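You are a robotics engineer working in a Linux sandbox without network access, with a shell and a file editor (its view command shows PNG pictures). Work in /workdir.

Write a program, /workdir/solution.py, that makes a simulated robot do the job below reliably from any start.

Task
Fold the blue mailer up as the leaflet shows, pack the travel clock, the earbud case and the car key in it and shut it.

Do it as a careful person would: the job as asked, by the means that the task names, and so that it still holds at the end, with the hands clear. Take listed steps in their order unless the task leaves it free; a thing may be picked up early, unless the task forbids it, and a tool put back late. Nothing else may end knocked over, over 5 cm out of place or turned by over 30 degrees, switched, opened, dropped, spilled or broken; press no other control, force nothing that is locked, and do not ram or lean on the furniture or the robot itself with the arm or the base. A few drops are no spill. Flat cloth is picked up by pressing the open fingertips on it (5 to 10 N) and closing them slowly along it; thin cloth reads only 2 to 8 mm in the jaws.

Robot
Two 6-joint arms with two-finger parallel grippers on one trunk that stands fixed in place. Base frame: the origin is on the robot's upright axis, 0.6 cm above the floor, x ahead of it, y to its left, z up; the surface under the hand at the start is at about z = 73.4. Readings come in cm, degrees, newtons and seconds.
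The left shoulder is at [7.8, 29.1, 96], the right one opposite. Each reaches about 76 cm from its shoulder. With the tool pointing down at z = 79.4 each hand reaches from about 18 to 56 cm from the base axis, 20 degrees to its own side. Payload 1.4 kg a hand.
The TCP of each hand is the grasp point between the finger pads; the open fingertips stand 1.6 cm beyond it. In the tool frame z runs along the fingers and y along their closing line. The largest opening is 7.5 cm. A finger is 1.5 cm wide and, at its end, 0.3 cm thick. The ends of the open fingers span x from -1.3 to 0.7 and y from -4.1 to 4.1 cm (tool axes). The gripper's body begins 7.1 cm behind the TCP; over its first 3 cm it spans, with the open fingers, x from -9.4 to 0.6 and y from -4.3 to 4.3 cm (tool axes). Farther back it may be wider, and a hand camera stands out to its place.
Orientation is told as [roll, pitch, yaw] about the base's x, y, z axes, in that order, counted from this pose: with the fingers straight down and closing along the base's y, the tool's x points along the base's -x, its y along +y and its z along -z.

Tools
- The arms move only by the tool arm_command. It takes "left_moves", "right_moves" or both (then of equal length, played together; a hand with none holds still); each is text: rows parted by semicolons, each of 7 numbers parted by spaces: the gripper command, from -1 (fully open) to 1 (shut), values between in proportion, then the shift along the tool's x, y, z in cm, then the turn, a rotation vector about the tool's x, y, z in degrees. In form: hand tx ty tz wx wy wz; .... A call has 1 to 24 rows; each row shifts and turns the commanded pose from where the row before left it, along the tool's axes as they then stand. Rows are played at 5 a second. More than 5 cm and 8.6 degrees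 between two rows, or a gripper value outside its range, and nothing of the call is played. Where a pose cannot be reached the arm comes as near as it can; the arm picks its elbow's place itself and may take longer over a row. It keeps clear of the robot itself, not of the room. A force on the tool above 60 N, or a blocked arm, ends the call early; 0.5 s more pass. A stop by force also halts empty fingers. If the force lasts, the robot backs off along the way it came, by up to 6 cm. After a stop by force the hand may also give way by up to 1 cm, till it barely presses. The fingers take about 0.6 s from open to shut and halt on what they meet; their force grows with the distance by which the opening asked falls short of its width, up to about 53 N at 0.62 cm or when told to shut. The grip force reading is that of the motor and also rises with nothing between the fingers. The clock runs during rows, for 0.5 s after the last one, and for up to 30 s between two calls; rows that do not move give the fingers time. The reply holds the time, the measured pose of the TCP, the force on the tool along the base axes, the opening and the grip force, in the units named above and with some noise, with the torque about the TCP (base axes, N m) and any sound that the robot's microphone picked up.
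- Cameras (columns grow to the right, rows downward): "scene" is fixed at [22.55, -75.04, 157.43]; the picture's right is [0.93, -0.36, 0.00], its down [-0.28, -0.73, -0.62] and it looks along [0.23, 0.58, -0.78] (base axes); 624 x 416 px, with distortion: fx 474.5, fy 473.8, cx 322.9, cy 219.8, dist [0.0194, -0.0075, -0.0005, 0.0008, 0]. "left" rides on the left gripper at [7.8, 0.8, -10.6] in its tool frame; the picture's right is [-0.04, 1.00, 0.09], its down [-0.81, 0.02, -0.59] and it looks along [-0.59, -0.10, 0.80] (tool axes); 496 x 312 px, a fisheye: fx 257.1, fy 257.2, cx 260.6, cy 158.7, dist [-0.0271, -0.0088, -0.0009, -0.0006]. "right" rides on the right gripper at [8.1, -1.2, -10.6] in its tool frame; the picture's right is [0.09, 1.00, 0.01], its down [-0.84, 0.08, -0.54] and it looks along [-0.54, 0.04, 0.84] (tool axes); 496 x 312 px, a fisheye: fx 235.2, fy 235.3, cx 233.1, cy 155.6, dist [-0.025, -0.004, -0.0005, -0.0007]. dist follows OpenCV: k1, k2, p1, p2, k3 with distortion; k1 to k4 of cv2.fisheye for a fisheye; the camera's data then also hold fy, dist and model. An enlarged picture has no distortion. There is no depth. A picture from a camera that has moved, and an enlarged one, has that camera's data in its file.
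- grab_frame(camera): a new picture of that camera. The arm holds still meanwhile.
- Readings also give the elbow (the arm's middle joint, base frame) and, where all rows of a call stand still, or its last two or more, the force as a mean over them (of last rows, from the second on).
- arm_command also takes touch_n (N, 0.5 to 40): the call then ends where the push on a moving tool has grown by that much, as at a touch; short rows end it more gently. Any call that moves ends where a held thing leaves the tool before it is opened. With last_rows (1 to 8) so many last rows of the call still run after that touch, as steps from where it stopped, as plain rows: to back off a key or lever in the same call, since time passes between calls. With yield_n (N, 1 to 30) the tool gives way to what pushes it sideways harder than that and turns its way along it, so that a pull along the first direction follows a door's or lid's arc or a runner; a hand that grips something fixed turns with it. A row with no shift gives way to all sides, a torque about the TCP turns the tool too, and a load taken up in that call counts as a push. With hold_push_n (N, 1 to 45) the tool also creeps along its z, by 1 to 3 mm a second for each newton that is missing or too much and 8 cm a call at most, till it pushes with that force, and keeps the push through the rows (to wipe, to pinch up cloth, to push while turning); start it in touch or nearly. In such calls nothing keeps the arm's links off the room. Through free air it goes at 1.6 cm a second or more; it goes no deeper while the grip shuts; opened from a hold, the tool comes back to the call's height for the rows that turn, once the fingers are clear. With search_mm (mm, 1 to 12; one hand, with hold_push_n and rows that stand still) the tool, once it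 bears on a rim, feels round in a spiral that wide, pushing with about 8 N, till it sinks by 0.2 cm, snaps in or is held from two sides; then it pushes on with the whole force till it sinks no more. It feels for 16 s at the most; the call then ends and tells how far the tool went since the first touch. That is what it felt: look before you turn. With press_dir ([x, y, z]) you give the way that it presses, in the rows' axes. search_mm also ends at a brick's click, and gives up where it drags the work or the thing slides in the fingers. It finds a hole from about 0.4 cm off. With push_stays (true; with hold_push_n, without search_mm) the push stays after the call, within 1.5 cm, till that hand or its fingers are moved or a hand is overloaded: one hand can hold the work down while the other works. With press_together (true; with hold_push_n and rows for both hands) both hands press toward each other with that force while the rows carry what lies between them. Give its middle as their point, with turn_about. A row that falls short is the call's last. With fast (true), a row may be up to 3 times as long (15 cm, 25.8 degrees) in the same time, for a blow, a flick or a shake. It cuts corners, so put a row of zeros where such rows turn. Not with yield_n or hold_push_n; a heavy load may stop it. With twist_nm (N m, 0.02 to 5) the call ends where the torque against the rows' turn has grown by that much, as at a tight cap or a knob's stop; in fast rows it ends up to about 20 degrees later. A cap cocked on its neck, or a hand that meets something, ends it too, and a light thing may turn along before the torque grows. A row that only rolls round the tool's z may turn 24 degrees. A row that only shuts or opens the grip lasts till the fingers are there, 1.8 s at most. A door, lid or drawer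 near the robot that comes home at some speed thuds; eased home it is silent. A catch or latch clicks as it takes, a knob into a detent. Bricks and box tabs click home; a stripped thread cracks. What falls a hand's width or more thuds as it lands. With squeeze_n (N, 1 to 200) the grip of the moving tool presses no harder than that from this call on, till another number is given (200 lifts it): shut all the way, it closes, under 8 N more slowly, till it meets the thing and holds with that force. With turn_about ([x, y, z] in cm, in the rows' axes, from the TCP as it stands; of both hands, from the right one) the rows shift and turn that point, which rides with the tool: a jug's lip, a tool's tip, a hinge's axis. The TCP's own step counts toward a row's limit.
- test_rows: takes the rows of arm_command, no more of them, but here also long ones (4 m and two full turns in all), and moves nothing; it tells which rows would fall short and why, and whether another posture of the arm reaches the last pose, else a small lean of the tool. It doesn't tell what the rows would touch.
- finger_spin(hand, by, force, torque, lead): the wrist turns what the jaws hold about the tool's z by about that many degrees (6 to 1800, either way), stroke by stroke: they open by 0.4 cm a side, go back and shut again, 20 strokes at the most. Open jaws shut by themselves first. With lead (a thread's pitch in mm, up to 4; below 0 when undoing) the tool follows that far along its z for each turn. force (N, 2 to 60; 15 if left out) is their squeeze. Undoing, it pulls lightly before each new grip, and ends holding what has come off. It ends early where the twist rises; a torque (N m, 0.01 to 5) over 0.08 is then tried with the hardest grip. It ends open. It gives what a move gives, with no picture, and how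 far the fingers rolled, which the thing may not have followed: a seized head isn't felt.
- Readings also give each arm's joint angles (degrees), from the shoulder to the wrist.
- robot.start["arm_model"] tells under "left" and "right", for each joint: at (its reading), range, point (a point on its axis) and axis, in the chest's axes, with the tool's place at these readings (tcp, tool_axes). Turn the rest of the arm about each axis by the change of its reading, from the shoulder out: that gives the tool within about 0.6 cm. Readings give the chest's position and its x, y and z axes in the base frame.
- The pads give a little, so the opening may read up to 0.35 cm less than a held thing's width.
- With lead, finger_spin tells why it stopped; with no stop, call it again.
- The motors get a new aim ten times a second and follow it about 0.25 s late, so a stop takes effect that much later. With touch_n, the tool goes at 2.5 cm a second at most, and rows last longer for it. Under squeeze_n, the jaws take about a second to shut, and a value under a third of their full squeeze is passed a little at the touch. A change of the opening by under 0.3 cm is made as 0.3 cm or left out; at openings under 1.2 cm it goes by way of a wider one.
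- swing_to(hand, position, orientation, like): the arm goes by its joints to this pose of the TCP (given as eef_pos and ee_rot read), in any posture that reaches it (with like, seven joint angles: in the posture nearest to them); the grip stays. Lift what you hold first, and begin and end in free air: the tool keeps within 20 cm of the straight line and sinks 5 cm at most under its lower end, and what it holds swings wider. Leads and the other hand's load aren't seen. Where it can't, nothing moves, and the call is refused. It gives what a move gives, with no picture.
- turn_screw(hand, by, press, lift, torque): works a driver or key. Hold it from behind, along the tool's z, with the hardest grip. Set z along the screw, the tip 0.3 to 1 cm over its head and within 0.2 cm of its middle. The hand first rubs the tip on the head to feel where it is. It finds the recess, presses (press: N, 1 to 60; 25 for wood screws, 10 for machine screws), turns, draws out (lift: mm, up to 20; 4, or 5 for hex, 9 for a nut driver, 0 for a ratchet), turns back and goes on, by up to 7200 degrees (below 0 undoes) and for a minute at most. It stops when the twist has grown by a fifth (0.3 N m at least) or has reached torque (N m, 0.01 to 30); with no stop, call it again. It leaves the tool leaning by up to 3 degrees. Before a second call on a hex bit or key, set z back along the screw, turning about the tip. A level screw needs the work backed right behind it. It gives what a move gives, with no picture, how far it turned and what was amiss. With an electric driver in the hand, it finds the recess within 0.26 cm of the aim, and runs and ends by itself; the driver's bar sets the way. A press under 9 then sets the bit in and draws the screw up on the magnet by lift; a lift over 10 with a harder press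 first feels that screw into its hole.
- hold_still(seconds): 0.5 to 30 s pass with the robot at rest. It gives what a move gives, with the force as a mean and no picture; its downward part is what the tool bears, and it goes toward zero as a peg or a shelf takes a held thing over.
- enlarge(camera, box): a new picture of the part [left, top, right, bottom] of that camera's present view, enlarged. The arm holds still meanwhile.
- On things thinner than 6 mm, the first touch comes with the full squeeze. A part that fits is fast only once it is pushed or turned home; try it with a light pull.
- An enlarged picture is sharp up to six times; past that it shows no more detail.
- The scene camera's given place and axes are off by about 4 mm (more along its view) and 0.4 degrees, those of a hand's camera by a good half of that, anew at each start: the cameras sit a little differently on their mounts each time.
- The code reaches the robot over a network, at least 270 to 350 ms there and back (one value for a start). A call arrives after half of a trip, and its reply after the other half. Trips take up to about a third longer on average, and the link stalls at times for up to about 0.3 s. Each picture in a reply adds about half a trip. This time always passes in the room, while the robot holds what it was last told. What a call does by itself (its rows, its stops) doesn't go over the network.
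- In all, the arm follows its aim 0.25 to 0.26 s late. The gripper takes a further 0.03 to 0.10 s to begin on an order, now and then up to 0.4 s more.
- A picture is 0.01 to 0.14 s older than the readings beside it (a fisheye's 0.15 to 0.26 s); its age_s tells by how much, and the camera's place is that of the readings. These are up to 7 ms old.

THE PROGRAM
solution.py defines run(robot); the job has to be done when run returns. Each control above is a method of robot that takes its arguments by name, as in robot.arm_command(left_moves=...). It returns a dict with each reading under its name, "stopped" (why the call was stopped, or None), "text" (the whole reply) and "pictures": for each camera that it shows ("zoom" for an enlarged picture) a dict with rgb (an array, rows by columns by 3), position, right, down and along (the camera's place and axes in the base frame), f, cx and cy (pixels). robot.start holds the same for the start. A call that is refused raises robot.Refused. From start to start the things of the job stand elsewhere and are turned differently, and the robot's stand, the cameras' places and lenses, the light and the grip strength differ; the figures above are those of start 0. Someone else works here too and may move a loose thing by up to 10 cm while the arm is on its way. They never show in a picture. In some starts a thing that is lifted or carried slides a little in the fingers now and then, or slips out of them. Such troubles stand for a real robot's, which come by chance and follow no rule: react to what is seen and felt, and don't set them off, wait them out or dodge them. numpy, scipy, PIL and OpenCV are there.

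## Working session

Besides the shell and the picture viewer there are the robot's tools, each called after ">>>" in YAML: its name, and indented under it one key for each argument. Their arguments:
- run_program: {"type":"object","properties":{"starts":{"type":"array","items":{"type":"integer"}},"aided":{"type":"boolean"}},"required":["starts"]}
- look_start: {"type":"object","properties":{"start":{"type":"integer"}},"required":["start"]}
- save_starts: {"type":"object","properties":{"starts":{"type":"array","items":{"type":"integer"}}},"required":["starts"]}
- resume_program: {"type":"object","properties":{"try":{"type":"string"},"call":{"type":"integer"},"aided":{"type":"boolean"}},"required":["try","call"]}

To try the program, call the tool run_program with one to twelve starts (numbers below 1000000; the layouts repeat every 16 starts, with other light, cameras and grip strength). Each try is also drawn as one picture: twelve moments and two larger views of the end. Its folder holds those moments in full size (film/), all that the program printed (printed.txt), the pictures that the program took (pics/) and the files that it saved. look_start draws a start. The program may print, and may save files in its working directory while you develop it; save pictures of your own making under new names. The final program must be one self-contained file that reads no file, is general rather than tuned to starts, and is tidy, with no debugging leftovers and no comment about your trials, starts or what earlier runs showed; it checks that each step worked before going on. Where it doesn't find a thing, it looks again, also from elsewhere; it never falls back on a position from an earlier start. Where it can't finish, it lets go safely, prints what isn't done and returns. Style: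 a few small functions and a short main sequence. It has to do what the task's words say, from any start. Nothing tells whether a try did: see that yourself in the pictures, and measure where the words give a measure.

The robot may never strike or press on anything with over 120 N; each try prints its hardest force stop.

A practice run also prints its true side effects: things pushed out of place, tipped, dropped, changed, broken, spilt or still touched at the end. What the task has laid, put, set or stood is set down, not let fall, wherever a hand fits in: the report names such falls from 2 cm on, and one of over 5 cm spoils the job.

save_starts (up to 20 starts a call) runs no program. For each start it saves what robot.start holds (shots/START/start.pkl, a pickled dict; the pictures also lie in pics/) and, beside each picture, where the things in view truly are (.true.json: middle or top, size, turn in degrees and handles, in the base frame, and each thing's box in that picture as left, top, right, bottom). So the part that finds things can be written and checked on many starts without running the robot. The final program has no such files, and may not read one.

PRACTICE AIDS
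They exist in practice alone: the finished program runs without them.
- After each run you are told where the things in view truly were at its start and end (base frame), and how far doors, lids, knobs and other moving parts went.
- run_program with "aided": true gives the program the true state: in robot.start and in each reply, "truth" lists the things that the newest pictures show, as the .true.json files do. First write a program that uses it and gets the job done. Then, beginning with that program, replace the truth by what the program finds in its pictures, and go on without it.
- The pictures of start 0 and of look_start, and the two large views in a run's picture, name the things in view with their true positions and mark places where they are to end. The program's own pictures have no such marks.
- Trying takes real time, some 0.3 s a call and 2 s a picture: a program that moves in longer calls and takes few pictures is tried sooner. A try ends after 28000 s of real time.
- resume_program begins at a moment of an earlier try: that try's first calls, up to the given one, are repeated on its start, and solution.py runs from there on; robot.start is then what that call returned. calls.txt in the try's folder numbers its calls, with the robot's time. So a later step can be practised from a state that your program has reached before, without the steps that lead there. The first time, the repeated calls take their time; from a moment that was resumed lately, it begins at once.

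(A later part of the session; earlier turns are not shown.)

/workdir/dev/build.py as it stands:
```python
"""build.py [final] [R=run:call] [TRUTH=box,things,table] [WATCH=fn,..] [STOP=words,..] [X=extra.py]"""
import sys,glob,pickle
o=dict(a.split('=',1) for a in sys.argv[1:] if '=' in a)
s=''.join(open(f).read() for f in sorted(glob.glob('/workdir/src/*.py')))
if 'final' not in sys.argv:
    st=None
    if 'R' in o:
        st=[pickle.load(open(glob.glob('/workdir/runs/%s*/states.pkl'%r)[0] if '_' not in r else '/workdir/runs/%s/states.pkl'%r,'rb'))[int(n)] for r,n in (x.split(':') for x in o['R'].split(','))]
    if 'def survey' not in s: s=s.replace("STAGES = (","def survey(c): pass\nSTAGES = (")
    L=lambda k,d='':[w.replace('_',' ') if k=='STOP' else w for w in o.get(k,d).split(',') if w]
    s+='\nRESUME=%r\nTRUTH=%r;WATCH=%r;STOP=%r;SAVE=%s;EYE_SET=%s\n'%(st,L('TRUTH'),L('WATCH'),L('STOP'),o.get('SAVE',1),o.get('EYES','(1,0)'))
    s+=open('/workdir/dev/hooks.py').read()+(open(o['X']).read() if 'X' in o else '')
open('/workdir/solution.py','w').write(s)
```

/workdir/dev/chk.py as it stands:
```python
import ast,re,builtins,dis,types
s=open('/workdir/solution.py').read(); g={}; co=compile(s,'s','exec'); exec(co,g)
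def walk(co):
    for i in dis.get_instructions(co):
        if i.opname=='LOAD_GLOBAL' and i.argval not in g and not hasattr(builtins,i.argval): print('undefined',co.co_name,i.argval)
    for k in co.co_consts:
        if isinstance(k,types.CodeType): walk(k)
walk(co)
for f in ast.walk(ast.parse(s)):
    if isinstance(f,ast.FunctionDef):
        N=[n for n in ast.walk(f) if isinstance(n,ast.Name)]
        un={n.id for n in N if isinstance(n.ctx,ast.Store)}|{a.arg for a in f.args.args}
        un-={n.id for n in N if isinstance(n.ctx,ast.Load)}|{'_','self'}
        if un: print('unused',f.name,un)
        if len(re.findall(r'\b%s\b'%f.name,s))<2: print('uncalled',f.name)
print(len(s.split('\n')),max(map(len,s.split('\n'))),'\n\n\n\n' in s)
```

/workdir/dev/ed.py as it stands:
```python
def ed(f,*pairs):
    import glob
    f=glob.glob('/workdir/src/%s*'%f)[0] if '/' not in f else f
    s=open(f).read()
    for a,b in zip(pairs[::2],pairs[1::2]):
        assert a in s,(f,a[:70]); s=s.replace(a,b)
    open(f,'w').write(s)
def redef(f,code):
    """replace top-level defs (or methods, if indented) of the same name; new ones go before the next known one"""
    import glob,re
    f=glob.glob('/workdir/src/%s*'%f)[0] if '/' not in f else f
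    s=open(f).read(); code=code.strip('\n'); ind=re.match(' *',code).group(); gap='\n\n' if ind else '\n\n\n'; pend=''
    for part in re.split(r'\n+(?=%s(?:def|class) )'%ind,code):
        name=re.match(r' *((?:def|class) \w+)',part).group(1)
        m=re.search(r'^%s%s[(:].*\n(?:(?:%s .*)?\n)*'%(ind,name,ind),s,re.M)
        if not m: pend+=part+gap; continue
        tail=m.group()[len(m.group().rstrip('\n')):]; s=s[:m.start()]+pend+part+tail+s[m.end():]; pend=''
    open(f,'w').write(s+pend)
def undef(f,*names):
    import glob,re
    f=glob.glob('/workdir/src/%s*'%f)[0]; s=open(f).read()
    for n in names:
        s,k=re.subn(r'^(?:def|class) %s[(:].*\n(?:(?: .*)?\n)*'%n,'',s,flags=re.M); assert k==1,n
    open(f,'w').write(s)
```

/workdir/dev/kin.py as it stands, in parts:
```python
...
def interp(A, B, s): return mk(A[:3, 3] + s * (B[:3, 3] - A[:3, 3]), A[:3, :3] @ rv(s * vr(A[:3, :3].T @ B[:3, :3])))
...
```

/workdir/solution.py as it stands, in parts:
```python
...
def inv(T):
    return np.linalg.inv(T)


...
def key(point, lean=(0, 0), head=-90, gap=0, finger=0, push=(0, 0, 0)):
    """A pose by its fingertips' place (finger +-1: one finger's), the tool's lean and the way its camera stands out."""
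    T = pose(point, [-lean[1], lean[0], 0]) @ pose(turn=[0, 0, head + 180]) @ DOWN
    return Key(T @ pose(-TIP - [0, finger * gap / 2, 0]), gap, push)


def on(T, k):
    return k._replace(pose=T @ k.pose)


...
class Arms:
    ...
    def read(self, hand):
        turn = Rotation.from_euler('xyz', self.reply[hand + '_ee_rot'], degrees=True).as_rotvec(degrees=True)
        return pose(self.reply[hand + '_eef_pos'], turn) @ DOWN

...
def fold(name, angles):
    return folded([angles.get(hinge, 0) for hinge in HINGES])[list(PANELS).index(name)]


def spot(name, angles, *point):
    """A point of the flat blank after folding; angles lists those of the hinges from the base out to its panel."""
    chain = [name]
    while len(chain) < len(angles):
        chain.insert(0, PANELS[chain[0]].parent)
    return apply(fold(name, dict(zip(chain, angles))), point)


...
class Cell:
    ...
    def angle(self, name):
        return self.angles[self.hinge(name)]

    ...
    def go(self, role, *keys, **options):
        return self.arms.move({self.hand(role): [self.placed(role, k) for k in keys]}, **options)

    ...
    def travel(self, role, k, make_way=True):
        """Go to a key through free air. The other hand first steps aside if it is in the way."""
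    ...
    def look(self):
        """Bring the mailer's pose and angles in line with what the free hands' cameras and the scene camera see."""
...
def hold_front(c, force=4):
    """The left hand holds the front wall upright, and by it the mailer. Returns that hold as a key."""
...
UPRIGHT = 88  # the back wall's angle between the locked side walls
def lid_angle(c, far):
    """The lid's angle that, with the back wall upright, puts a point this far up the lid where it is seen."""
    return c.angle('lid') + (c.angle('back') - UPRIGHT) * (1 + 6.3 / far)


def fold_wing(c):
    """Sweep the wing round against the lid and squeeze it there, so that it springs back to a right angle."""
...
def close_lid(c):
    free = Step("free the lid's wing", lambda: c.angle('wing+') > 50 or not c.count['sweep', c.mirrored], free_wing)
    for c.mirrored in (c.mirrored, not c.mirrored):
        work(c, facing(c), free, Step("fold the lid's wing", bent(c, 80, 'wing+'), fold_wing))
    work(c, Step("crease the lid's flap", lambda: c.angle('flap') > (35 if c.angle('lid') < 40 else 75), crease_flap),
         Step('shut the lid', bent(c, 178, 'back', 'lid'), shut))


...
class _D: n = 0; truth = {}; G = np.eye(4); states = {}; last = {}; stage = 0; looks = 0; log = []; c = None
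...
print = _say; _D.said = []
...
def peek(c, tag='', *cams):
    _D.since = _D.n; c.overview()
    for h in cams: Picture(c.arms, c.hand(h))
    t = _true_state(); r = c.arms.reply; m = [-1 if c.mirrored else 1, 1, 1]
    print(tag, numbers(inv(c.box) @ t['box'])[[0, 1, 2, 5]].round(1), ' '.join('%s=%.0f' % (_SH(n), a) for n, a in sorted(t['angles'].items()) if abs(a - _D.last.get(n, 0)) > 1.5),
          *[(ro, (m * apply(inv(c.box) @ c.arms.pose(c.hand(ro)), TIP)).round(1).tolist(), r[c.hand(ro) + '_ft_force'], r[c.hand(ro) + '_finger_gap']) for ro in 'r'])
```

>>> resume_program:
  try: "109_start73"
  call: 707
  aided: true

```text
start 73: the program ran to its end; ended at 1547 s after 138 calls; force stops 0; side effects: none; picture: runs/110_start73/film.png
truly, at the start (base frame, cm): blue mailer middle [45.7, -8.9, 74.5], turned -32.0 degrees; travel clock middle [33.7, 18.9, 75.3], turned 125.0 degrees; blue mailer inside top [45.9, -8.6, 74.7], turned -32.0 degrees; earbud case middle [45.5, 25.3, 75.5], turned 83.0 degrees; car key middle [28.8, -40.8, 75.2], turned -50.0 degrees; blue mailer left inner wall middle [28.9, 1.7, 74.5], turned to 0.0 degrees (shut 90.0, open 0.0); blue mailer left back ear middle [40.2, 5.1, 74.5], turned to 0.0 degrees (shut 90.0, open 0.0); blue mailer left wall top middle [31.8, -0.1, 74.5], turned to 0.0 degrees (shut 90.0, open 0.0); blue mailer left lid wing middle [46.0, 12.2, 74.5], turned to 0.0 degrees (shut 90.0, open 0.0); blue mailer left outer wall middle [34.7, -2.0, 74.5], turned to -0.0 degrees (shut 90.0, open 0.0); blue mailer left front ear middle [30.7, -10.0, 74.5], turned to -0.0 degrees (shut 90.0, open 0.0); blue mailer front wall middle [40.9, -16.5, 74.5], turned to 0.0 degrees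 (shut 90.0, open 0.0); blue mailer back wall middle [50.6, -1.2, 74.5], turned to -0.0 degrees (shut 90.0, open 0.0); blue mailer lid middle [55.3, 6.3, 74.5], turned to -0.0 degrees (shut 90.0, open 0.0); blue mailer tuck flap middle [59.8, 13.5, 74.5], turned to -0.0 degrees (shut 90.0, open 0.0); blue mailer right front ear middle [51.2, -22.9, 74.5], turned to -0.0 degrees (shut 90.0, open 0.0)
truly, at the end (base frame, cm): blue mailer middle [40.8, -0.3, 74.5], turned -92.0 degrees; blue mailer right wall top middle [40.5, -9.8, 80.9], turned to 81.6 degrees (shut 90.0, open 0.0); blue mailer left wall top middle [41.1, 9.2, 80.9], turned to 82.7 degrees (shut 90.0, open 0.0); blue mailer right outer wall middle [40.5, -10.1, 77.7], turned to 89.6 degrees (shut 90.0, open 0.0); blue mailer right lid wing middle [40.6, -8.8, 78.3], turned to 94.0 degrees (shut 90.0, open 0.0); blue mailer right inner wall middle [40.5, -9.4, 77.8], turned to 97.7 degrees (shut 90.0, open 0.0); blue mailer left outer wall middle [41.1, 9.6, 77.7], turned to 89.6 degrees (shut 90.0, open 0.0); blue mailer left inner wall middle [41.1, 8.8, 77.8], turned to 96.6 degrees (shut 90.0, open 0.0); blue mailer lid middle [40.8, -0.3, 80.6], turned to 91.4 degrees (shut 90.0, open 0.0); blue mailer front wall middle [34.8, -0.1, 77.7], turned to 89.3 degrees (shut 90.0, open 0.0); blue mailer tuck flap middle [35.2, -0.1, 77.6], turned to 88.2 degrees (shut 90.0, open 0.0); blue mailer back wall middle [46.6, -0.5, 77.7], turned to 90.9 degrees (shut 90.0, open 0.0)
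truly, parts that move: blue mailer left inner wall turns from 90 (shut) to 0 (open) degrees: 0 at the start, 0 to 101 on the way, 96.6 at the end; blue mailer left back ear turns from 90 (shut) to 0 (open) degrees: 0 at the start, -78.9 to 162.6 on the way, 89.5 at the end; blue mailer left wall top turns from 90 (shut) to 0 (open) degrees: 0 at the start, -1.2 to 98.9 on the way, 82.7 at the end; blue mailer left lid wing turns from 90 (shut) to 0 (open) degrees: 0 at the start, 0 to 172 on the way, 94.9 at the end; blue mailer left outer wall turns from 90 (shut) to 0 (open) degrees: -0 at the start, -0 to 90.4 on the way, 89.6 at the end; blue mailer left front ear turns from 90 (shut) to 0 (open) degrees: -0 at the start, -0 to 164.3 on the way, 89.5 at the end; blue mailer front wall turns from 90 (shut) to 0 (open) degrees: 0 at the start, 0 to 91.2 on the way, 89.3 at the end; blue mailer back wall turns from 90 (shut) to 0 (open) degrees: -0 at the start, -0.2 to 161.7 on the way, 90.9 at the end
The mailer is folded, packed and shut.
```

```bash
cd /workdir; cut -c1-150 runs/110_start73/log.txt; grep "fold_wing\|bend_on" runs/110_start73/detail.txt | cut -c1-200
```

```text
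fold lids wing   #726 (40.9 0.5 -91) B=91 lid=2 w+=19 ERR [0.  0.4 0.1] ERR w-=104(95) ERR flap=-10(-20)
free lids wing   #741 (40.9 0.4 -91) lid=-10 w+=52 ERR [ 0.   0.3 -0.3]
fold lids wing   #760 (40.9 0.3 -91) w+=94 ERR [ 0.   0.3 -0.1] ERR w-=102(95) ERR flap=-10(-20)
crease lids flap~   #770 (40.9 0.1 -91) 
crease lids flap~   #782 (40.1 -0.4 -91) 
crease lids flap~   #799 (40.2 -0.4 -91) flap=52 ERR w+=104(94)
shut lid~   #809 (40.2 -0.3 -91) 
   !! #829 stopped in row 1 (left hand): the held thing left the tool; the commanded pose is now the measured o []
shut lid~   #845 (40.2 -0.3 -91) flap=88 lid=91 ERR w-=102(95)
The mailer is folded, packed and shut.
#712 fold_wing r tip [12.7  9.3 11.8] lag [ 0.2 -0.  -0.1 -0.2 -0.1  0.1] F [2.0, 0.4, -0.6] gap 0.0  | [0.3 0.  0.  0.7] t0 B=89
#714 fold_wing r tip [ 5.4  6.3 14.3] lag [ 0.6 -0.2 -0.  -1.2 -1.1 -0.8] F [-0.9, -2.4, 1.6] gap 2.38  | [0.  0.1 0.1 1.7] t1 lid=11 w+=20
#716 fold_wing r tip [ 5.8  6.4 14.5] lag [ 0.1  0.  -0.  -0.  -0.  -0. ] F [-0.3, -0.5, -0.5] gap 0.0  | [0.  0.1 0.  1.7] t0 lid=4 w+=19
#718 fold_wing r tip [11.7  7.5 18.1] lag [ 0.3 -0.  -0.1 -0.3  0.3 -0.4] F [-1.7, 1.0, -1.3] gap 3.01  | [0.  0.1 0.  1.7] t0 B=91 lid=2 w+=19
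#730 bend_on_lid r tip [11.7  4.4 13. ] lag [-0.2 -0.1  0.1  0.2  0.1  0.2] F [-1.2, 0.4, 1.8] gap 0.22  | [ 0.4 -0.   0.   0. ] t0 w+=21
#732 bend_on_lid r tip [ 8.4  7.3 13.6] lag [ 0.2 -0.3  0.  -0.1 -0.3  0. ] F [-2.6, -2.6, -4.5] gap 0.2  | [ 0.3 -0.   0.   0.1] t0 lid=-29 w+=100
#734 bend_on_lid r tip [15.4  0.1 14.6] lag [ 0.3 -0.3  0.2 -0.2 -0.4 -0.2] F [2.6, 0.1, -0.7] gap 3.01  | [ 0.3 -0.   0.   0.1] t0 B=89 w+=52
#746 fold_wing r tip [13.7  8.  12.3] lag [-0.  -0.2 -0.1 -0.6  0.1 -0. ] F [2.2, -0.4, -1.0] gap 2.18  | [ 0.3 -0.   0.   0.2] t0 
#748 fold_wing r tip [ 5.4  5.9 14.4] lag [ 0.2 -0.3  0.  -0.2 -0.1 -0.4] F [-1.9, -1.3, 0.9] gap 2.47  | [ 0.3 -0.   0.   0.3] t0 lid=-7 w+=153
#750 fold_wing r tip [ 5.8  6.2 14.5] lag [-0.1 -0.   0.   0.2  0.1  0.1] F [-1.1, -0.3, -2.5] gap 0.74  | [ 0.3 -0.   0.   0.2] t0 lid=-3 w+=172
#752 fold_wing r tip [11.8  7.5 18.1] lag [ 0.2 -0.1 -0.1 -0.3  0.2 -0.4] F [1.0, 0.4, -1.3] gap 3.02  | [ 0.3 -0.   0.   0.1] t0 w+=94
#787 bend_on_lid r tip [ 5.2  9.  20.3] lag [-0.1 -0.   0.  -0.1 -0.  -0.1] F [2.5, -0.2, 0.2] gap 0.22  | [-0.2  0.   0.  -0.5] t0 flap=-9
#789 bend_on_lid r tip [ 5.   8.7 17.6] lag [-0.6 -0.2  1.  -1.6  0.6 -2.3] F [-11.9, 3.8, 18.3] gap 0.31  | [-0.1  0.2  0.  -2.2] t0 B=83 flap=97 lid=-14
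#791 bend_on_lid r tip [12.4  6.4 19.5] lag [ 0.2  0.1 -0.   0.2 -0.1  0.3] F [1.6, 0.4, -1.9] gap 3.01  | [-0.2  0.1  0.  -0.9] t0 B=89 flap=52
```

View /workdir/runs/110_start73/film.png

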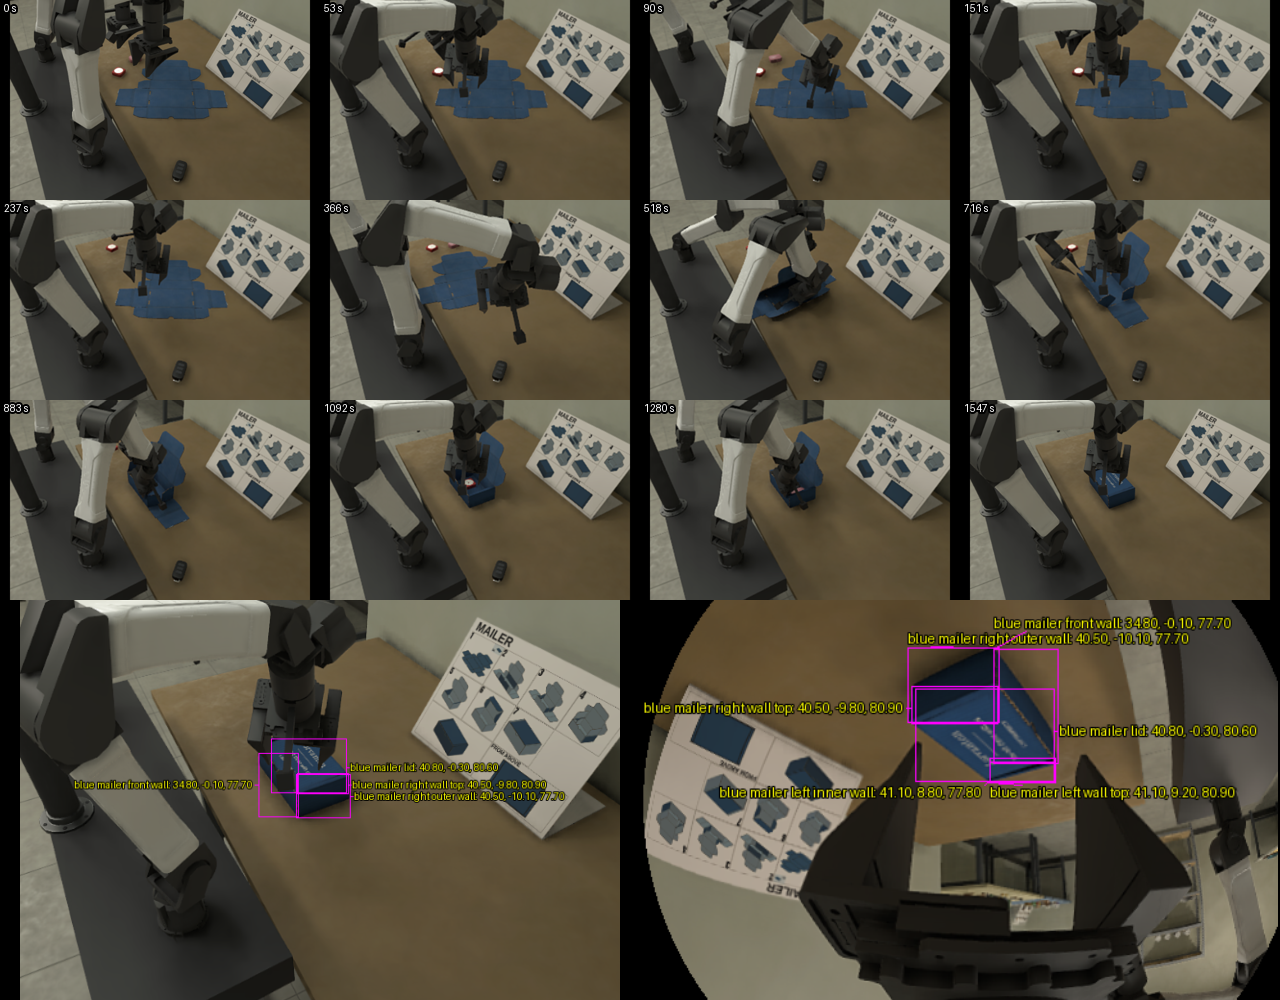

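```bash
cd /workdir/dev; cat > /tmp/x.py <<'E'

def main(c):
    c.count['sweep', True] = c.count['sweep', False] = 1
    close_lid(c)
    print('done')
E
python3 build.py R=109_start82:661 WATCH=bend_on_lid SAVE=0 X=/tmp/x.py && python3 -c "import ast;ast.parse(open('/workdir/solution.py').read());print('ok')"
```

```text
ok
```

>>> resume_program:
  try: "109_start82"
  call: 661
  aided: true

```text
start 82: the program ran to its end; ended at 1663 s after 186 calls; force stops 0; side effects: none; picture: runs/111_start82/film.png
truly, at the start (base frame, cm): blue mailer middle [41.0, -8.5, 74.6], turned 156.0 degrees; travel clock middle [41.0, 29.2, 75.3], turned 43.0 degrees; blue mailer inside top [40.8, -8.8, 74.7], turned 156.0 degrees; earbud case middle [32.4, -47.2, 75.4], turned -59.0 degrees; car key middle [48.2, 14.0, 75.3], turned 43.0 degrees; blue mailer lid middle [33.6, -24.8, 74.6], turned to -0.0 degrees (shut 90.0, open 0.0); blue mailer back wall middle [37.2, -16.7, 74.6], turned to -0.0 degrees (shut 90.0, open 0.0); blue mailer right front ear middle [33.6, 4.6, 74.6], turned to -0.0 degrees (shut 90.0, open 0.0); blue mailer right inner wall middle [22.8, -0.3, 74.6], turned to 0.0 degrees (shut 90.0, open 0.0); blue mailer right wall top middle [25.9, -1.7, 74.6], turned to 0.0 degrees (shut 90.0, open 0.0); blue mailer right outer wall middle [29.1, -3.1, 74.6], turned to -0.0 degrees (shut 90.0, open 0.0); blue mailer right lid wing middle [23.5, -20.4, 74.6], turned to 0.0 degrees (shut 90.0, open 0.0); blue mailer tuck flap middle [30.1, -32.6, 74.6], turned to -0.0 degrees (shut 90.0, open 0.0); blue mailer right back ear middle [26.2, -11.6, 74.6], turned to 0.0 degrees (shut 90.0, open 0.0); blue mailer left lid wing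 middle [43.6, -29.4, 74.6], turned to 0.0 degrees (shut 90.0, open 0.0); blue mailer left back ear middle [48.3, -21.6, 74.6], turned to 0.0 degrees (shut 90.0, open 0.0)
truly, at the end (base frame, cm): blue mailer middle [39.9, -1.2, 74.6], turned -94.0 degrees; blue mailer right wall top middle [39.3, -10.7, 80.9], turned to 87.0 degrees (shut 90.0, open 0.0); blue mailer left wall top middle [40.5, 8.3, 80.9], turned to 81.1 degrees (shut 90.0, open 0.0); blue mailer right outer wall middle [39.3, -11.0, 77.7], turned to 89.6 degrees (shut 90.0, open 0.0); blue mailer right lid wing middle [39.4, -9.8, 78.3], turned to 92.1 degrees (shut 90.0, open 0.0); blue mailer right inner wall middle [39.3, -10.3, 77.8], turned to 92.3 degrees (shut 90.0, open 0.0); blue mailer left outer wall middle [40.5, 8.7, 77.7], turned to 89.6 degrees (shut 90.0, open 0.0); blue mailer left lid wing middle [40.5, 7.4, 78.3], turned to 92.5 degrees (shut 90.0, open 0.0); blue mailer left inner wall middle [40.5, 8.0, 77.9], turned to 98.2 degrees (shut 90.0, open 0.0); blue mailer lid middle [39.9, -1.2, 80.6], turned to 91.1 degrees (shut 90.0, open 0.0); blue mailer front wall middle [34.0, -0.8, 77.7], turned to 89.2 degrees (shut 90.0, open 0.0); blue mailer tuck flap middle [34.3, -0.8, 77.6], turned to 88.5 degrees (shut 90.0, open 0.0); blue mailer back wall middle [45.7, -1.5, 77.7], turned to 91.2 degrees (shut 90.0, open 0.0)
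truly, parts that move: blue mailer lid turns from 90 (shut) to 0 (open) degrees: -0 at the start, -33.4 to 91.1 on the way, 91.1 at the end; blue mailer back wall turns from 90 (shut) to 0 (open) degrees: -0 at the start, -0 to 161.5 on the way, 91.2 at the end; blue mailer right front ear turns from 90 (shut) to 0 (open) degrees: -0 at the start, -0 to 165.2 on the way, 89.5 at the end; blue mailer right inner wall turns from 90 (shut) to 0 (open) degrees: 0 at the start, 0 to 111.5 on the way, 92.3 at the end; blue mailer right wall top turns from 90 (shut) to 0 (open) degrees: 0 at the start, 0 to 99.2 on the way, 87 at the end; blue mailer right outer wall turns from 90 (shut) to 0 (open) degrees: -0 at the start, -0 to 90.4 on the way, 89.6 at the end; blue mailer right lid wing turns from 90 (shut) to 0 (open) degrees: 0 at the start, 0 to 172 on the way, 92.1 at the end; blue mailer tuck flap turns from 90 (shut) to 0 (open) degrees: -0 at the start, -39.3 to 121 on the way, 88.5 at the end
done
```

```bash
cd /workdir; cut -c1-150 runs/111_start82/log.txt; grep "fold_wing\|bend_on" runs/111_start82/detail.txt | cut -c1-200
```

```text
free lids wing   #672 (39.9 -0.8 -90) 
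free lids wing   #687 (39.9 -0.8 -90) w+=52
fold lids wing   #702 (39.9 -0.8 -90) B=90 w+=92
free lids wing~   #712 (39.9 -0.8 -90) 
free lids wing~   #723 (39.9 -1.0 -90) 
free lids wing~   #738 (39.9 -1.0 -90) w-=52
fold lids wing~   #753 (40.2 -1.6 -92) w-=24
free lids wing~   #768 (40.4 -1.5 -92) w-=52
fold lids wing~   #783 (40.3 -1.6 -92) w-=92
crease lids flap~   #800 (40.2 -1.4 -93) flap=52 i+=92 t+=87
shut lid~   #810 (40.2 -1.2 -93) 
   !! #829 stopped in row 1 (left hand): the held thing left the tool; the commanded pose is now the measured o []
   !! #831 stopped in row 1 (left hand): the held thing left the tool; the commanded pose is now the measured o []
shut lid~   #847 (40.1 -1.2 -94) flap=88 lid=91
done
#676 bend_on_lid r tip [11.8  7.3 12.9] lag [-0.1 -0.   0.1  0.1  0.7  0.2] F [0.2, -1.0, 1.6] gap 0.2  | [ 0.2 -0.1  0.  -0.1] t0 fe-=90 i+=92 t+=87 w+=4
#678 bend_on_lid r tip [ 8.2  7.1 13.7] lag [ 0.  -0.   0.1  0.2  0.   0.3] F [-2.1, -2.7, -0.2] gap 0.2  | [ 0.1 -0.1  0.   0.2] t0 fe-=90 lid=-29 t+=87 w+=100
#680 bend_on_lid r tip [15.1  0.1 14.5] lag [ 0.3  0.1  0.1  0.3 -0.4 -0.4] F [1.8, 0.8, -0.9] gap 3.01  | [ 0.1 -0.1  0.   0.1] t0 B=89 fe-=90 i+=92 t+=87 w+=52
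#691 fold_wing r tip [13.6  7.9 12.3] lag [-0.1 -0.  -0.2 -0.4  0.3  0. ] F [2.4, -0.7, -0.1] gap 2.27 
#692 fold_wing r tip [ 5.4  5.8 14.2] lag [ 0.1 -0.2 -0.1 -0.5 -0.1 -0.2] F [-0.9, -1.3, -0.3] gap 2.47 
#693 fold_wing r tip [ 5.8  6.2 14.5] lag [-0.1 -0.  -0.   0.1  0.4  0.1] F [-1.3, 0.0, -0.6] gap 0.7 
#694 fold_wing r tip [11.8  7.3 18. ] lag [ 0.  -0.1 -0.2 -0.4  0.3 -0.3] F [-0.6, 0.4, -1.0] gap 3.01 
#727 bend_on_lid r tip [12.   7.4 12.7] lag [-0.2  0.2 -0.2  0.4  1.  -0. ] F [2.0, 0.1, 1.5] gap 0.2  | [-0.1  0.   0.   0.2] t0 i+=92 t+=87
#729 bend_on_lid r tip [ 8.2  7.1 13.5] lag [ 0.   0.1 -0.1  0.1  0.4 -0.2] F [-2.0, 2.5, -4.4] gap 0.2  | [-0.1  0.1  0.  -0.6] t1 i+=92 lid=-31 t+=87 w-=100
#731 bend_on_lid r tip [15.2  0.1 14.4] lag [ 0.3  0.   0.1 -0.1 -0.3  0.6] F [1.7, -0.1, -0.4] gap 3.01  | [-0.1  0.1  0.  -0.4] t0 i+=92 t+=87 w-=52
#742 fold_wing r tip [13.6  8.2 12.2] lag [ 0.   0.1 -0.2  0.2  0.2  0.1] F [1.9, 0.1, -1.4] gap 2.11 
#743 fold_wing r tip [ 6.4  7.  13.7] lag [ 1.3  1.2 -0.6  2.9 -0.6  3.4] F [1.3, 14.3, 1.1] gap 2.43 
#744 fold_wing r tip [ 6.4  6.6 14.1] lag [ 0.3  0.6 -0.3  1.2 -1.6  0.2] F [-0.9, 9.7, -0.3] gap 0.29 
#745 fold_wing r tip [11.8  7.4 18.1] lag [ 0.1  0.1 -0.1  0.1 -0.   0.2] F [-2.1, 0.2, -0.4] gap 2.97 
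#757 bend_on_lid r tip [11.5  5.7 13.3] lag [-0.  -0.1  0.2 -0.3  0.4  0.1] F [-1.8, 1.2, 0.6] gap 0.2  | [-0.1  0.   0.  -0.6] t0 i+=92 t+=87
#759 bend_on_lid r tip [ 8.2  7.2 13.7] lag [ 0.2  0.1  0.1  0.1 -0.5 -0.3] F [-1.1, 2.5, -2.9] gap 0.2  | [-0.1  0.1  0.  -0.1] t0 i+=92 lid=-30 t+=87 w-=100
#761 bend_on_lid r tip [15.1  0.  14.4] lag [ 0.2 -0.1  0.1  0.1 -0.5  0.3] F [1.5, -1.4, -0.2] gap 3.01  | [-0.1  0.1  0.  -0.2] t0 i+=92 t+=87 w-=52
#772 fold_wing r tip [13.6  7.9 12.2] lag [-0.   0.1 -0.2  0.3  0.   0. ] F [2.1, 0.6, 0.3] gap 2.11 
#773 fold_wing r tip [ 5.4  5.8 14.3] lag [ 0.1  0.2  0.   0.4 -0.1  0.4] F [-1.0, 1.4, 0.6] gap 2.41 
#774 fold_wing r tip [ 5.9  6.1 14.6] lag [-0.1  0.1  0.1 -0.2  0.4 -0. ] F [-0.6, -0.1, -0.2] gap 0.72 
#775 fold_wing r tip [11.9  7.4 18. ] lag [ 0.1  0.2 -0.3  0.3  0.2  0.5] F [-1.3, 0.2, -0.9] gap 3.02 
#788 bend_on_lid r tip [ 5.3  9.4 20. ] lag [-0.1  0.  -0.2  0.4  0.   0. ] F [-2.6, 2.1, 0.2] gap 0.2  | [-0.2  0.   0.  -0.2] t0 i+=92 lid=-14 t+=87
#790 bend_on_lid r tip [ 5.2  8.7 17.5] lag [-0.7 -0.1  1.  -2.   3.4 -2. ] F [-19.4, 6.2, 23.9] gap 0.34  | [-0.4 -0.3  0.  -2.1] t0 B=84 flap=95 i+=92 lid=-16 t+=87
#792 bend_on_lid r tip [12.3  6.5 19.5] lag [ 0.2 -0.  -0.   0.1  0.1  0.6] F [-1.0, -0.1, -0.1] gap 3.01  | [-0.3 -0.2  0.  -1.4] t0 flap=52 i+=92 t+=87
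```

```bash
cd /workdir/dev; cat > /tmp/x.py <<'E'

def main(c):
    def upright(lid):
        return fold('lid', {'back': UPRIGHT, 'lid': lid}) @ inv(fold('back', {'back': 90}))

    def at(angle, lid=0, off=0, away=0):
        point = spot('wing+', [90, 0, angle], 12.7, 18 + angle / 70, -.25 - off) + [away, 0, 0]
        gap = max(0, np.interp(angle, [100, 160], [7.6, 6.3]) - point[1])
        return on(upright(lid), key(point, (60, 0), 180, gap, -1))
    hold_front(c, 10)
    start, lid = max(0, c.angle('wing+') - 10), lid_angle(c, 6)
    print(start, lid, c.angle('back'), c.angle('lid'))
    c.travel('r', at(start, lid, 2.5, 5))
    c.go('r', at(start, lid, 2.5), wait=1)
    _D.last.update({'lid':99,'back':0})
    A=np.linspace(start, 155, 15)
    for i in range(0,15,2):
        c.go('r', *[at(a, np.interp(a, [90, 140], [3, 0])) for a in A[i:i+2]]); peek(c,'%d'%A[i:i+2][-1])
E
python3 build.py R=111_start82:738 SAVE=0 X=/tmp/x.py && python3 -c "import ast;ast.parse(open('/workdir/solution.py').read());print('ok')"; head -3 ../runs/111_start82/calls.txt; wc -l ../runs/111_start82/calls.txt
```

```text
ok
1 4.5 s arm_command
2 4.9 s grab_frame
3 9.8 s arm_command
847 ../runs/111_start82/calls.txt
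```

>>> resume_program:
  try: "111_start82"
  call: 738
  aided: true

```text
start 82: the program ran to its end; ended at 1478 s after 20 calls; force stops 0; side effects: lp box front is still touched; lp box lid is still touched; lp box left dust is still touched; picture: runs/112_start82/film.png
truly, at the start (base frame, cm): blue mailer middle [41.0, -8.5, 74.6], turned 156.0 degrees; travel clock middle [41.0, 29.2, 75.3], turned 43.0 degrees; blue mailer inside top [40.8, -8.8, 74.7], turned 156.0 degrees; earbud case middle [32.4, -47.2, 75.4], turned -59.0 degrees; car key middle [48.2, 14.0, 75.3], turned 43.0 degrees; blue mailer lid middle [33.6, -24.8, 74.6], turned to -0.0 degrees (shut 90.0, open 0.0); blue mailer back wall middle [37.2, -16.7, 74.6], turned to -0.0 degrees (shut 90.0, open 0.0); blue mailer right front ear middle [33.6, 4.6, 74.6], turned to -0.0 degrees (shut 90.0, open 0.0); blue mailer right inner wall middle [22.8, -0.3, 74.6], turned to 0.0 degrees (shut 90.0, open 0.0); blue mailer right wall top middle [25.9, -1.7, 74.6], turned to 0.0 degrees (shut 90.0, open 0.0); blue mailer right outer wall middle [29.1, -3.1, 74.6], turned to -0.0 degrees (shut 90.0, open 0.0); blue mailer right lid wing middle [23.5, -20.4, 74.6], turned to 0.0 degrees (shut 90.0, open 0.0); blue mailer tuck flap middle [30.1, -32.6, 74.6], turned to -0.0 degrees (shut 90.0, open 0.0); blue mailer right back ear middle [26.2, -11.6, 74.6], turned to 0.0 degrees (shut 90.0, open 0.0); blue mailer left lid wing middle [43.6, -29.4, 74.6], turned to 0.0 degrees (shut 90.0, open 0.0); blue mailer left back ear middle [48.3, -21.6, 74.6], turned to 0.0 degrees (shut 90.0, open 0.0)
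truly, at the end (base frame, cm): blue mailer middle [41.2, -2.2, 74.6], turned -100.0 degrees; travel clock middle [42.4, 1.8, 75.7], turned 79.0 degrees; blue mailer inside top [41.6, -2.2, 74.8], turned -100.0 degrees; earbud case middle [40.7, -6.3, 75.7], turned -101.0 degrees; car key middle [41.6, -2.6, 75.6], turned 79.0 degrees; blue mailer left lid wing middle [47.3, 7.4, 86.8], turned to 38.0 degrees (shut 90.0, open 0.0); blue mailer front wall middle [35.4, -1.2, 77.7], turned to 90.3 degrees (shut 90.0, open 0.0); blue mailer right inner wall middle [39.7, -11.2, 77.8], turned to 92.2 degrees (shut 90.0, open 0.0); blue mailer right outer wall middle [39.6, -11.9, 77.7], turned to 89.6 degrees (shut 90.0, open 0.0); blue mailer right wall top middle [39.6, -11.6, 80.9], turned to 87.2 degrees (shut 90.0, open 0.0); blue mailer left wall top middle [42.8, 7.2, 81.0], turned to 81.0 degrees (shut 90.0, open 0.0); blue mailer lid middle [47.0, -3.2, 86.7], turned to -2.0 degrees (shut 90.0, open 0.0); blue mailer left back ear middle [46.0, 6.7, 77.6], turned to 89.5 degrees (shut 90.0, open 0.0); blue mailer tuck flap middle [47.3, -3.3, 95.2], turned to -3.7 degrees (shut 90.0, open 0.0); blue mailer left inner wall middle [42.8, 6.8, 78.0], turned to 98.2 degrees (shut 90.0, open 0.0); blue mailer left outer wall middle [42.9, 7.5, 77.8], turned to 89.6 degrees (shut 90.0, open 0.0)
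truly, parts that move: blue mailer lid turns from 90 (shut) to 0 (open) degrees: -0 at the start, -31.2 to -0 on the way, -2 at the end; blue mailer back wall turns from 90 (shut) to 0 (open) degrees: -0 at the start, -0 to 90.1 on the way, 89.4 at the end; blue mailer right front ear turns from 90 (shut) to 0 (open) degrees: -0 at the start, -0 to -0 on the way, -0 at the end; blue mailer right inner wall turns from 90 (shut) to 0 (open) degrees: 0 at the start, 0 to 92.2 on the way, 92.2 at the end; blue mailer right wall top turns from 90 (shut) to 0 (open) degrees: 0 at the start, 0 to 87.2 on the way, 87.2 at the end; blue mailer right outer wall turns from 90 (shut) to 0 (open) degrees: -0 at the start, -0 to 89.6 on the way, 89.6 at the end; blue mailer right lid wing turns from 90 (shut) to 0 (open) degrees: 0 at the start, 0 to 172 on the way, 92.2 at the end; blue mailer tuck flap turns from 90 (shut) to 0 (open) degrees: -0 at the start, -3.7 to -0 on the way, -3.7 at the end
155 [ 1.2  1.5  0.  -9.5] i+=92 lid=-3 t+=87 w-=41 ('r', [6.3, 7.1, 13.6], [1.3, 14.4, 1.8], 2.23)
```

```bash
cd /workdir; d=$(ls -d runs/11*_start82 | tail -1); echo $d; cut -c1-190 $d/log.txt; tail -20 $d/calls.txt | grep enlarge | tr '\n' ';'
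```

```text
runs/112_start82
40.0 -10.975 88.5 -12.0
48 [-0.1  0.1  0.  -0.4] B=89 i+=92 lid=-11 t+=87 w-=65 ('r', [11.6, 5.5, 12.7], [0.4, 0.7, -1.4], 4.54)
64 [-0.1  0.1  0.  -0.4] B=89 i+=92 lid=-11 t+=87 w-=76 ('r', [10.8, 5.2, 13.0], [3.0, 1.0, -0.7], 5.2)
81 [-0.1  0.1  0.  -0.3] i+=92 lid=-11 t+=87 w-=88 ('r', [9.7, 5.0, 13.2], [1.9, 1.3, -0.1], 5.51)
97 [ 0.1  0.3  0.  -1.7] i+=92 lid=-12 t+=87 ('r', [8.8, 5.2, 13.3], [1.1, 5.3, -0.1], 5.81)
113 [ 0.4  0.7  0.  -4.6] i+=92 lid=-9 t+=87 ('r', [7.9, 5.6, 13.5], [2.8, 8.7, 0.5], 5.2)
130 [ 0.8  1.1  0.  -6.6] i+=92 lid=-6 t+=87 ('r', [7.2, 6.2, 13.5], [0.5, 10.5, 0.8], 4.27)
146 [ 1.1  1.3  0.  -8.7] i+=92 lid=-3 t+=87 w-=46 ('r', [6.6, 6.7, 13.6], [2.1, 12.4, 1.6], 3.15)
155 [ 1.2  1.5  0.  -9.5] i+=92 lid=-3 t+=87 w-=41 ('r', [6.3, 7.1, 13.6], [1.3, 14.4, 1.8], 2.23)
744 1464.5 s enlarge;746 1466.5 s enlarge;748 1468.5 s enlarge;750 1470.4 s enlarge;752 1472.4 s enlarge;754 1474.3 s enlarge;756 1476.2 s enlarge;758 1477.9 s enlarge;
```

```bash
cd /workdir/dev; python3 - <<'E'
from ed import *
ed('8', """    c.travel('r', at(start, lid, 2.5, 5))
    c.go('r', at(start, lid, 2.5), wait=1)
    c.go('r', *[at(a, np.interp(a, [90, 140], [3, 0])) for a in np.linspace(start, 155, 15)])
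""", """    pushed = np.interp(start, [10, 35], [3, lid + 2])  # a push on a flat wing sets the lid upright
    c.travel('r', at(start, lid, 2.5, 5))
    c.go('r', at(start, lid, 2.5), wait=1)
    c.go('r', *[at(a, np.interp(a, [90, 140], [pushed, 0])) for a in np.linspace(start, 155, 15)])
""")
E
cat > /tmp/x.py <<'E'

def main(c):
    fold_wing(c); c.look()
    print('done')
E
python3 build.py R=111_start82:738 WATCH=fold_wing SAVE=0 X=/tmp/x.py && python3 -c "import ast;ast.parse(open('/workdir/solution.py').read());print('ok')"
```

```text
ok
```

>>> resume_program:
  try: "111_start82"
  call: 738
  aided: true

```text
start 82: the program ran to its end; ended at 1488 s after 19 calls; force stops 0; side effects: lp box front is still touched; picture: runs/113_start82/film.png
truly, at the start (base frame, cm): blue mailer middle [41.0, -8.5, 74.6], turned 156.0 degrees; travel clock middle [41.0, 29.2, 75.3], turned 43.0 degrees; blue mailer inside top [40.8, -8.8, 74.7], turned 156.0 degrees; earbud case middle [32.4, -47.2, 75.4], turned -59.0 degrees; car key middle [48.2, 14.0, 75.3], turned 43.0 degrees; blue mailer lid middle [33.6, -24.8, 74.6], turned to -0.0 degrees (shut 90.0, open 0.0); blue mailer back wall middle [37.2, -16.7, 74.6], turned to -0.0 degrees (shut 90.0, open 0.0); blue mailer right front ear middle [33.6, 4.6, 74.6], turned to -0.0 degrees (shut 90.0, open 0.0); blue mailer right inner wall middle [22.8, -0.3, 74.6], turned to 0.0 degrees (shut 90.0, open 0.0); blue mailer right wall top middle [25.9, -1.7, 74.6], turned to 0.0 degrees (shut 90.0, open 0.0); blue mailer right outer wall middle [29.1, -3.1, 74.6], turned to -0.0 degrees (shut 90.0, open 0.0); blue mailer right lid wing middle [23.5, -20.4, 74.6], turned to 0.0 degrees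 (shut 90.0, open 0.0); blue mailer tuck flap middle [30.1, -32.6, 74.6], turned to -0.0 degrees (shut 90.0, open 0.0); blue mailer right back ear middle [26.2, -11.6, 74.6], turned to 0.0 degrees (shut 90.0, open 0.0); blue mailer left lid wing middle [43.6, -29.4, 74.6], turned to 0.0 degrees (shut 90.0, open 0.0); blue mailer left back ear middle [48.3, -21.6, 74.6], turned to 0.0 degrees (shut 90.0, open 0.0)
truly, at the end (base frame, cm): blue mailer middle [39.8, -0.7, 74.6], turned -90.0 degrees; travel clock middle [40.2, 3.3, 75.6], turned 89.0 degrees; blue mailer inside top [40.2, -0.7, 74.7], turned -90.0 degrees; earbud case middle [40.0, -4.9, 75.7], turned -91.0 degrees; car key middle [40.2, -1.1, 75.6], turned 89.0 degrees; blue mailer front wall middle [33.9, -0.8, 77.7], turned to 90.1 degrees (shut 90.0, open 0.0); blue mailer right inner wall middle [39.8, -9.9, 77.8], turned to 92.1 degrees (shut 90.0, open 0.0); blue mailer right outer wall middle [39.8, -10.6, 77.7], turned to 89.6 degrees (shut 90.0, open 0.0); blue mailer right wall top middle [39.8, -10.3, 80.9], turned to 87.2 degrees (shut 90.0, open 0.0); blue mailer back wall middle [45.7, -0.7, 77.7], turned to 89.8 degrees (shut 90.0, open 0.0); blue mailer right lid wing middle [44.9, -9.3, 87.1], turned to 92.2 degrees (shut 90.0, open 0.0); blue mailer left inner wall middle [39.7, 8.4, 77.9], turned to 98.3 degrees (shut 90.0, open 0.0); blue mailer lid middle [47.1, -0.7, 86.4], turned to -14.4 degrees (shut 90.0, open 0.0); blue mailer left wall top middle [39.7, 8.8, 80.9], turned to 81.0 degrees (shut 90.0, open 0.0); blue mailer left outer wall middle [39.7, 9.1, 77.7], turned to 89.6 degrees (shut 90.0, open 0.0); blue mailer left back ear middle [43.0, 8.8, 77.6], turned to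 89.5 degrees (shut 90.0, open 0.0)
truly, parts that move: blue mailer lid turns from 90 (shut) to 0 (open) degrees: -0 at the start, -14.4 to -0 on the way, -14.4 at the end; blue mailer back wall turns from 90 (shut) to 0 (open) degrees: -0 at the start, -0 to 90.2 on the way, 89.8 at the end; blue mailer right front ear turns from 90 (shut) to 0 (open) degrees: -0 at the start, -0 to -0 on the way, -0 at the end; blue mailer right inner wall turns from 90 (shut) to 0 (open) degrees: 0 at the start, 0 to 92.1 on the way, 92.1 at the end; blue mailer right wall top turns from 90 (shut) to 0 (open) degrees: 0 at the start, 0 to 87.2 on the way, 87.2 at the end; blue mailer right outer wall turns from 90 (shut) to 0 (open) degrees: -0 at the start, -0 to 89.6 on the way, 89.6 at the end; blue mailer right lid wing turns from 90 (shut) to 0 (open) degrees: 0 at the start, 0 to 92.2 on the way, 92.2 at the end; blue mailer tuck flap turns from 90 (shut) to 0 (open) degrees: -0 at the start, -3.7 to -0 on the way, -3.7 at the end
done
```

```bash
cd /workdir; d=$(ls -d runs/11*_start82 | tail -1); echo $d; cut -c1-190 $d/log.txt; grep fold_wing $d/detail.txt | cut -c1-200
```

```text
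runs/113_start82
start   #757 (40.0 -0.9 -90) w-=95
done
#743 fold_wing r tip [13.6  8.2 12.1] lag [ 0.   0.  -0.3  0.3  0.1  0. ] F [2.2, 0.4, -1.0] gap 2.11  | [-0.1  0.1  0.  -0.4] t0 i+=92 t+=87
#745 fold_wing r tip [ 5.3  5.9 14.2] lag [ 0.3  0.1 -0.1  0.2  0.1  0.4] F [-2.2, 1.0, -1.1] gap 2.21  | [-0.1  0.1  0.  -0.5] t0 i+=92 lid=-8 t+=87 w-=153
#747 fold_wing r tip [ 5.8  6.  14.5] lag [-0.2 -0.  -0.  -0.3  0.5 -0.3] F [-2.0, 1.1, -1.4] gap 0.68  | [-0.1  0.   0.1  0.3] t1 i+=92 lid=-5 t+=87 w-=172
#749 fold_wing r tip [11.8  7.5 18. ] lag [ 0.2  0.1 -0.3  0.2  0.1  0.6] F [-2.1, 0.3, -0.6] gap 2.99  | [-0.1  0.   0.   0.3] t0 i+=92 lid=-14 t+=87 w-=95
```

```bash
cd /workdir/dev; python3 build.py final && python3 chk.py; cd ..; wc -l solution.py; diff solution_final_v2.py solution.py; cp solution.py solution_final_v3.py; ls -d runs/*_start{76,78,79,83,84,85,86,87,88,89,90,91} 2>/dev/null; df -h /workdir | tail -1
```

```text
uncalled run
1822 120 False
1821 solution.py
1645a1646
>     pushed = np.interp(start, [10, 35], [3, lid + 2])  # a push on a flat wing sets the lid upright
1648c1649
<     c.go('r', *[at(a, np.interp(a, [90, 140], [3, 0])) for a in np.linspace(start, 155, 15)])
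---
>     c.go('r', *[at(a, np.interp(a, [90, 140], [pushed, 0])) for a in np.linspace(start, 155, 15)])
1650a1652
>     c.count['sweep', c.mirrored] += 1
1654,1658c1656,1660
< def crease_flap(c):
<     """Take the lid's flap between the jaws and bend it forward."""
<     def at(flap, lid=0, gap=0, away=0):
<         T = fold('flap', {'back': UPRIGHT, 'lid': lid, 'flap': flap}) @ inv(fold('back', {'back': 90}))
<         return on(T, key([5.3 + away, 5.9, 20.6], (60, 0), 180, gap))
---
> def bend_on_lid(c, name, hold, most, rest, lateness):
>     """Take a panel of the lid between the jaws, bend it while the lid is leant back, and let go where it rests."""
>     def at(angle, lid, gap=0, away=0):
>         T = fold(name, {'back': UPRIGHT, 'lid': lid, name: angle}) @ inv(fold('back', {'back': 90}))
>         return on(T, shifted(opened(hold, gap), away, 0, 0))
1660,1666c1662,1668
<     flap, lid = c.angle('flap'), lid_angle(c, 14)
<     c.travel('r', at(flap, lid, 4, 6))
<     c.go('r', at(flap, lid, 4), at(flap, lid), wait=3, squeeze_n=200)
<     c.check_grip('r', 'flap')
<     c.go('r', *[at(flap + (112 - flap) * s, lid - (30 + lid) * s * s) for s in np.linspace(0, 1, 12)], wait=1)
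<     c.go('r', *[at(112 - 55 * s, 21 * s * s - 30) for s in np.linspace(0, 1, 6)], *[at(57, -9, 3)] * 3,
<          at(57, -9, 3, 7))
---
>     start, lid, shares = c.angle(name), lid_angle(c, apply(hold.pose, TIP)[2] - 6.6), np.linspace(0, 1, 12)
>     c.travel('r', at(start, lid, 4, 6))
>     c.go('r', at(start, lid, 4), at(start, lid), wait=3, squeeze_n=200)
>     c.check_grip('r', name.strip('+'))
>     c.go('r', *[at(start + (most - start) * s, lid - (30 + lid) * s ** lateness) for s in shares], wait=1)
>     c.go('r', *[at(most + (rest - most) * s, 21 * s * s - 30) for s in np.linspace(0, 1, 6)],
>          *[at(rest, -9, 3)] * 3, at(rest, -9, 3, 7))
1668c1670,1680
<     c.expect({'flap': 52, 'lid': -9})
---
>     c.expect({name: rest - 5, 'lid': -9})
> 
> 
> def free_wing(c):
>     """Lead the wing over the end of the side wall, on which its lower edge can catch."""
>     c.count['sweep', c.mirrored] = 0
>     bend_on_lid(c, 'wing+', key([11.8, 5.9, 13], (60, 0), 0), most=100, rest=50, lateness=.2)
> 
> 
> def crease_flap(c):
>     bend_on_lid(c, 'flap', key([5.3, 5.9, 20.6], (60, 0), 180), most=112, rest=57, lateness=2)
1783a1796
>     free = Step("free the lid's wing", lambda: c.angle('wing+') > 50 or not c.count['sweep', c.mirrored], free_wing)
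1785c1798
<         work(c, facing(c), Step("fold the lid's wing", bent(c, 80, 'wing+'), fold_wing))
---
>         work(c, facing(c), free, Step("fold the lid's wing", bent(c, 80, 'wing+'), fold_wing))
/dev/vda        252G   14G   68G  18% /
```

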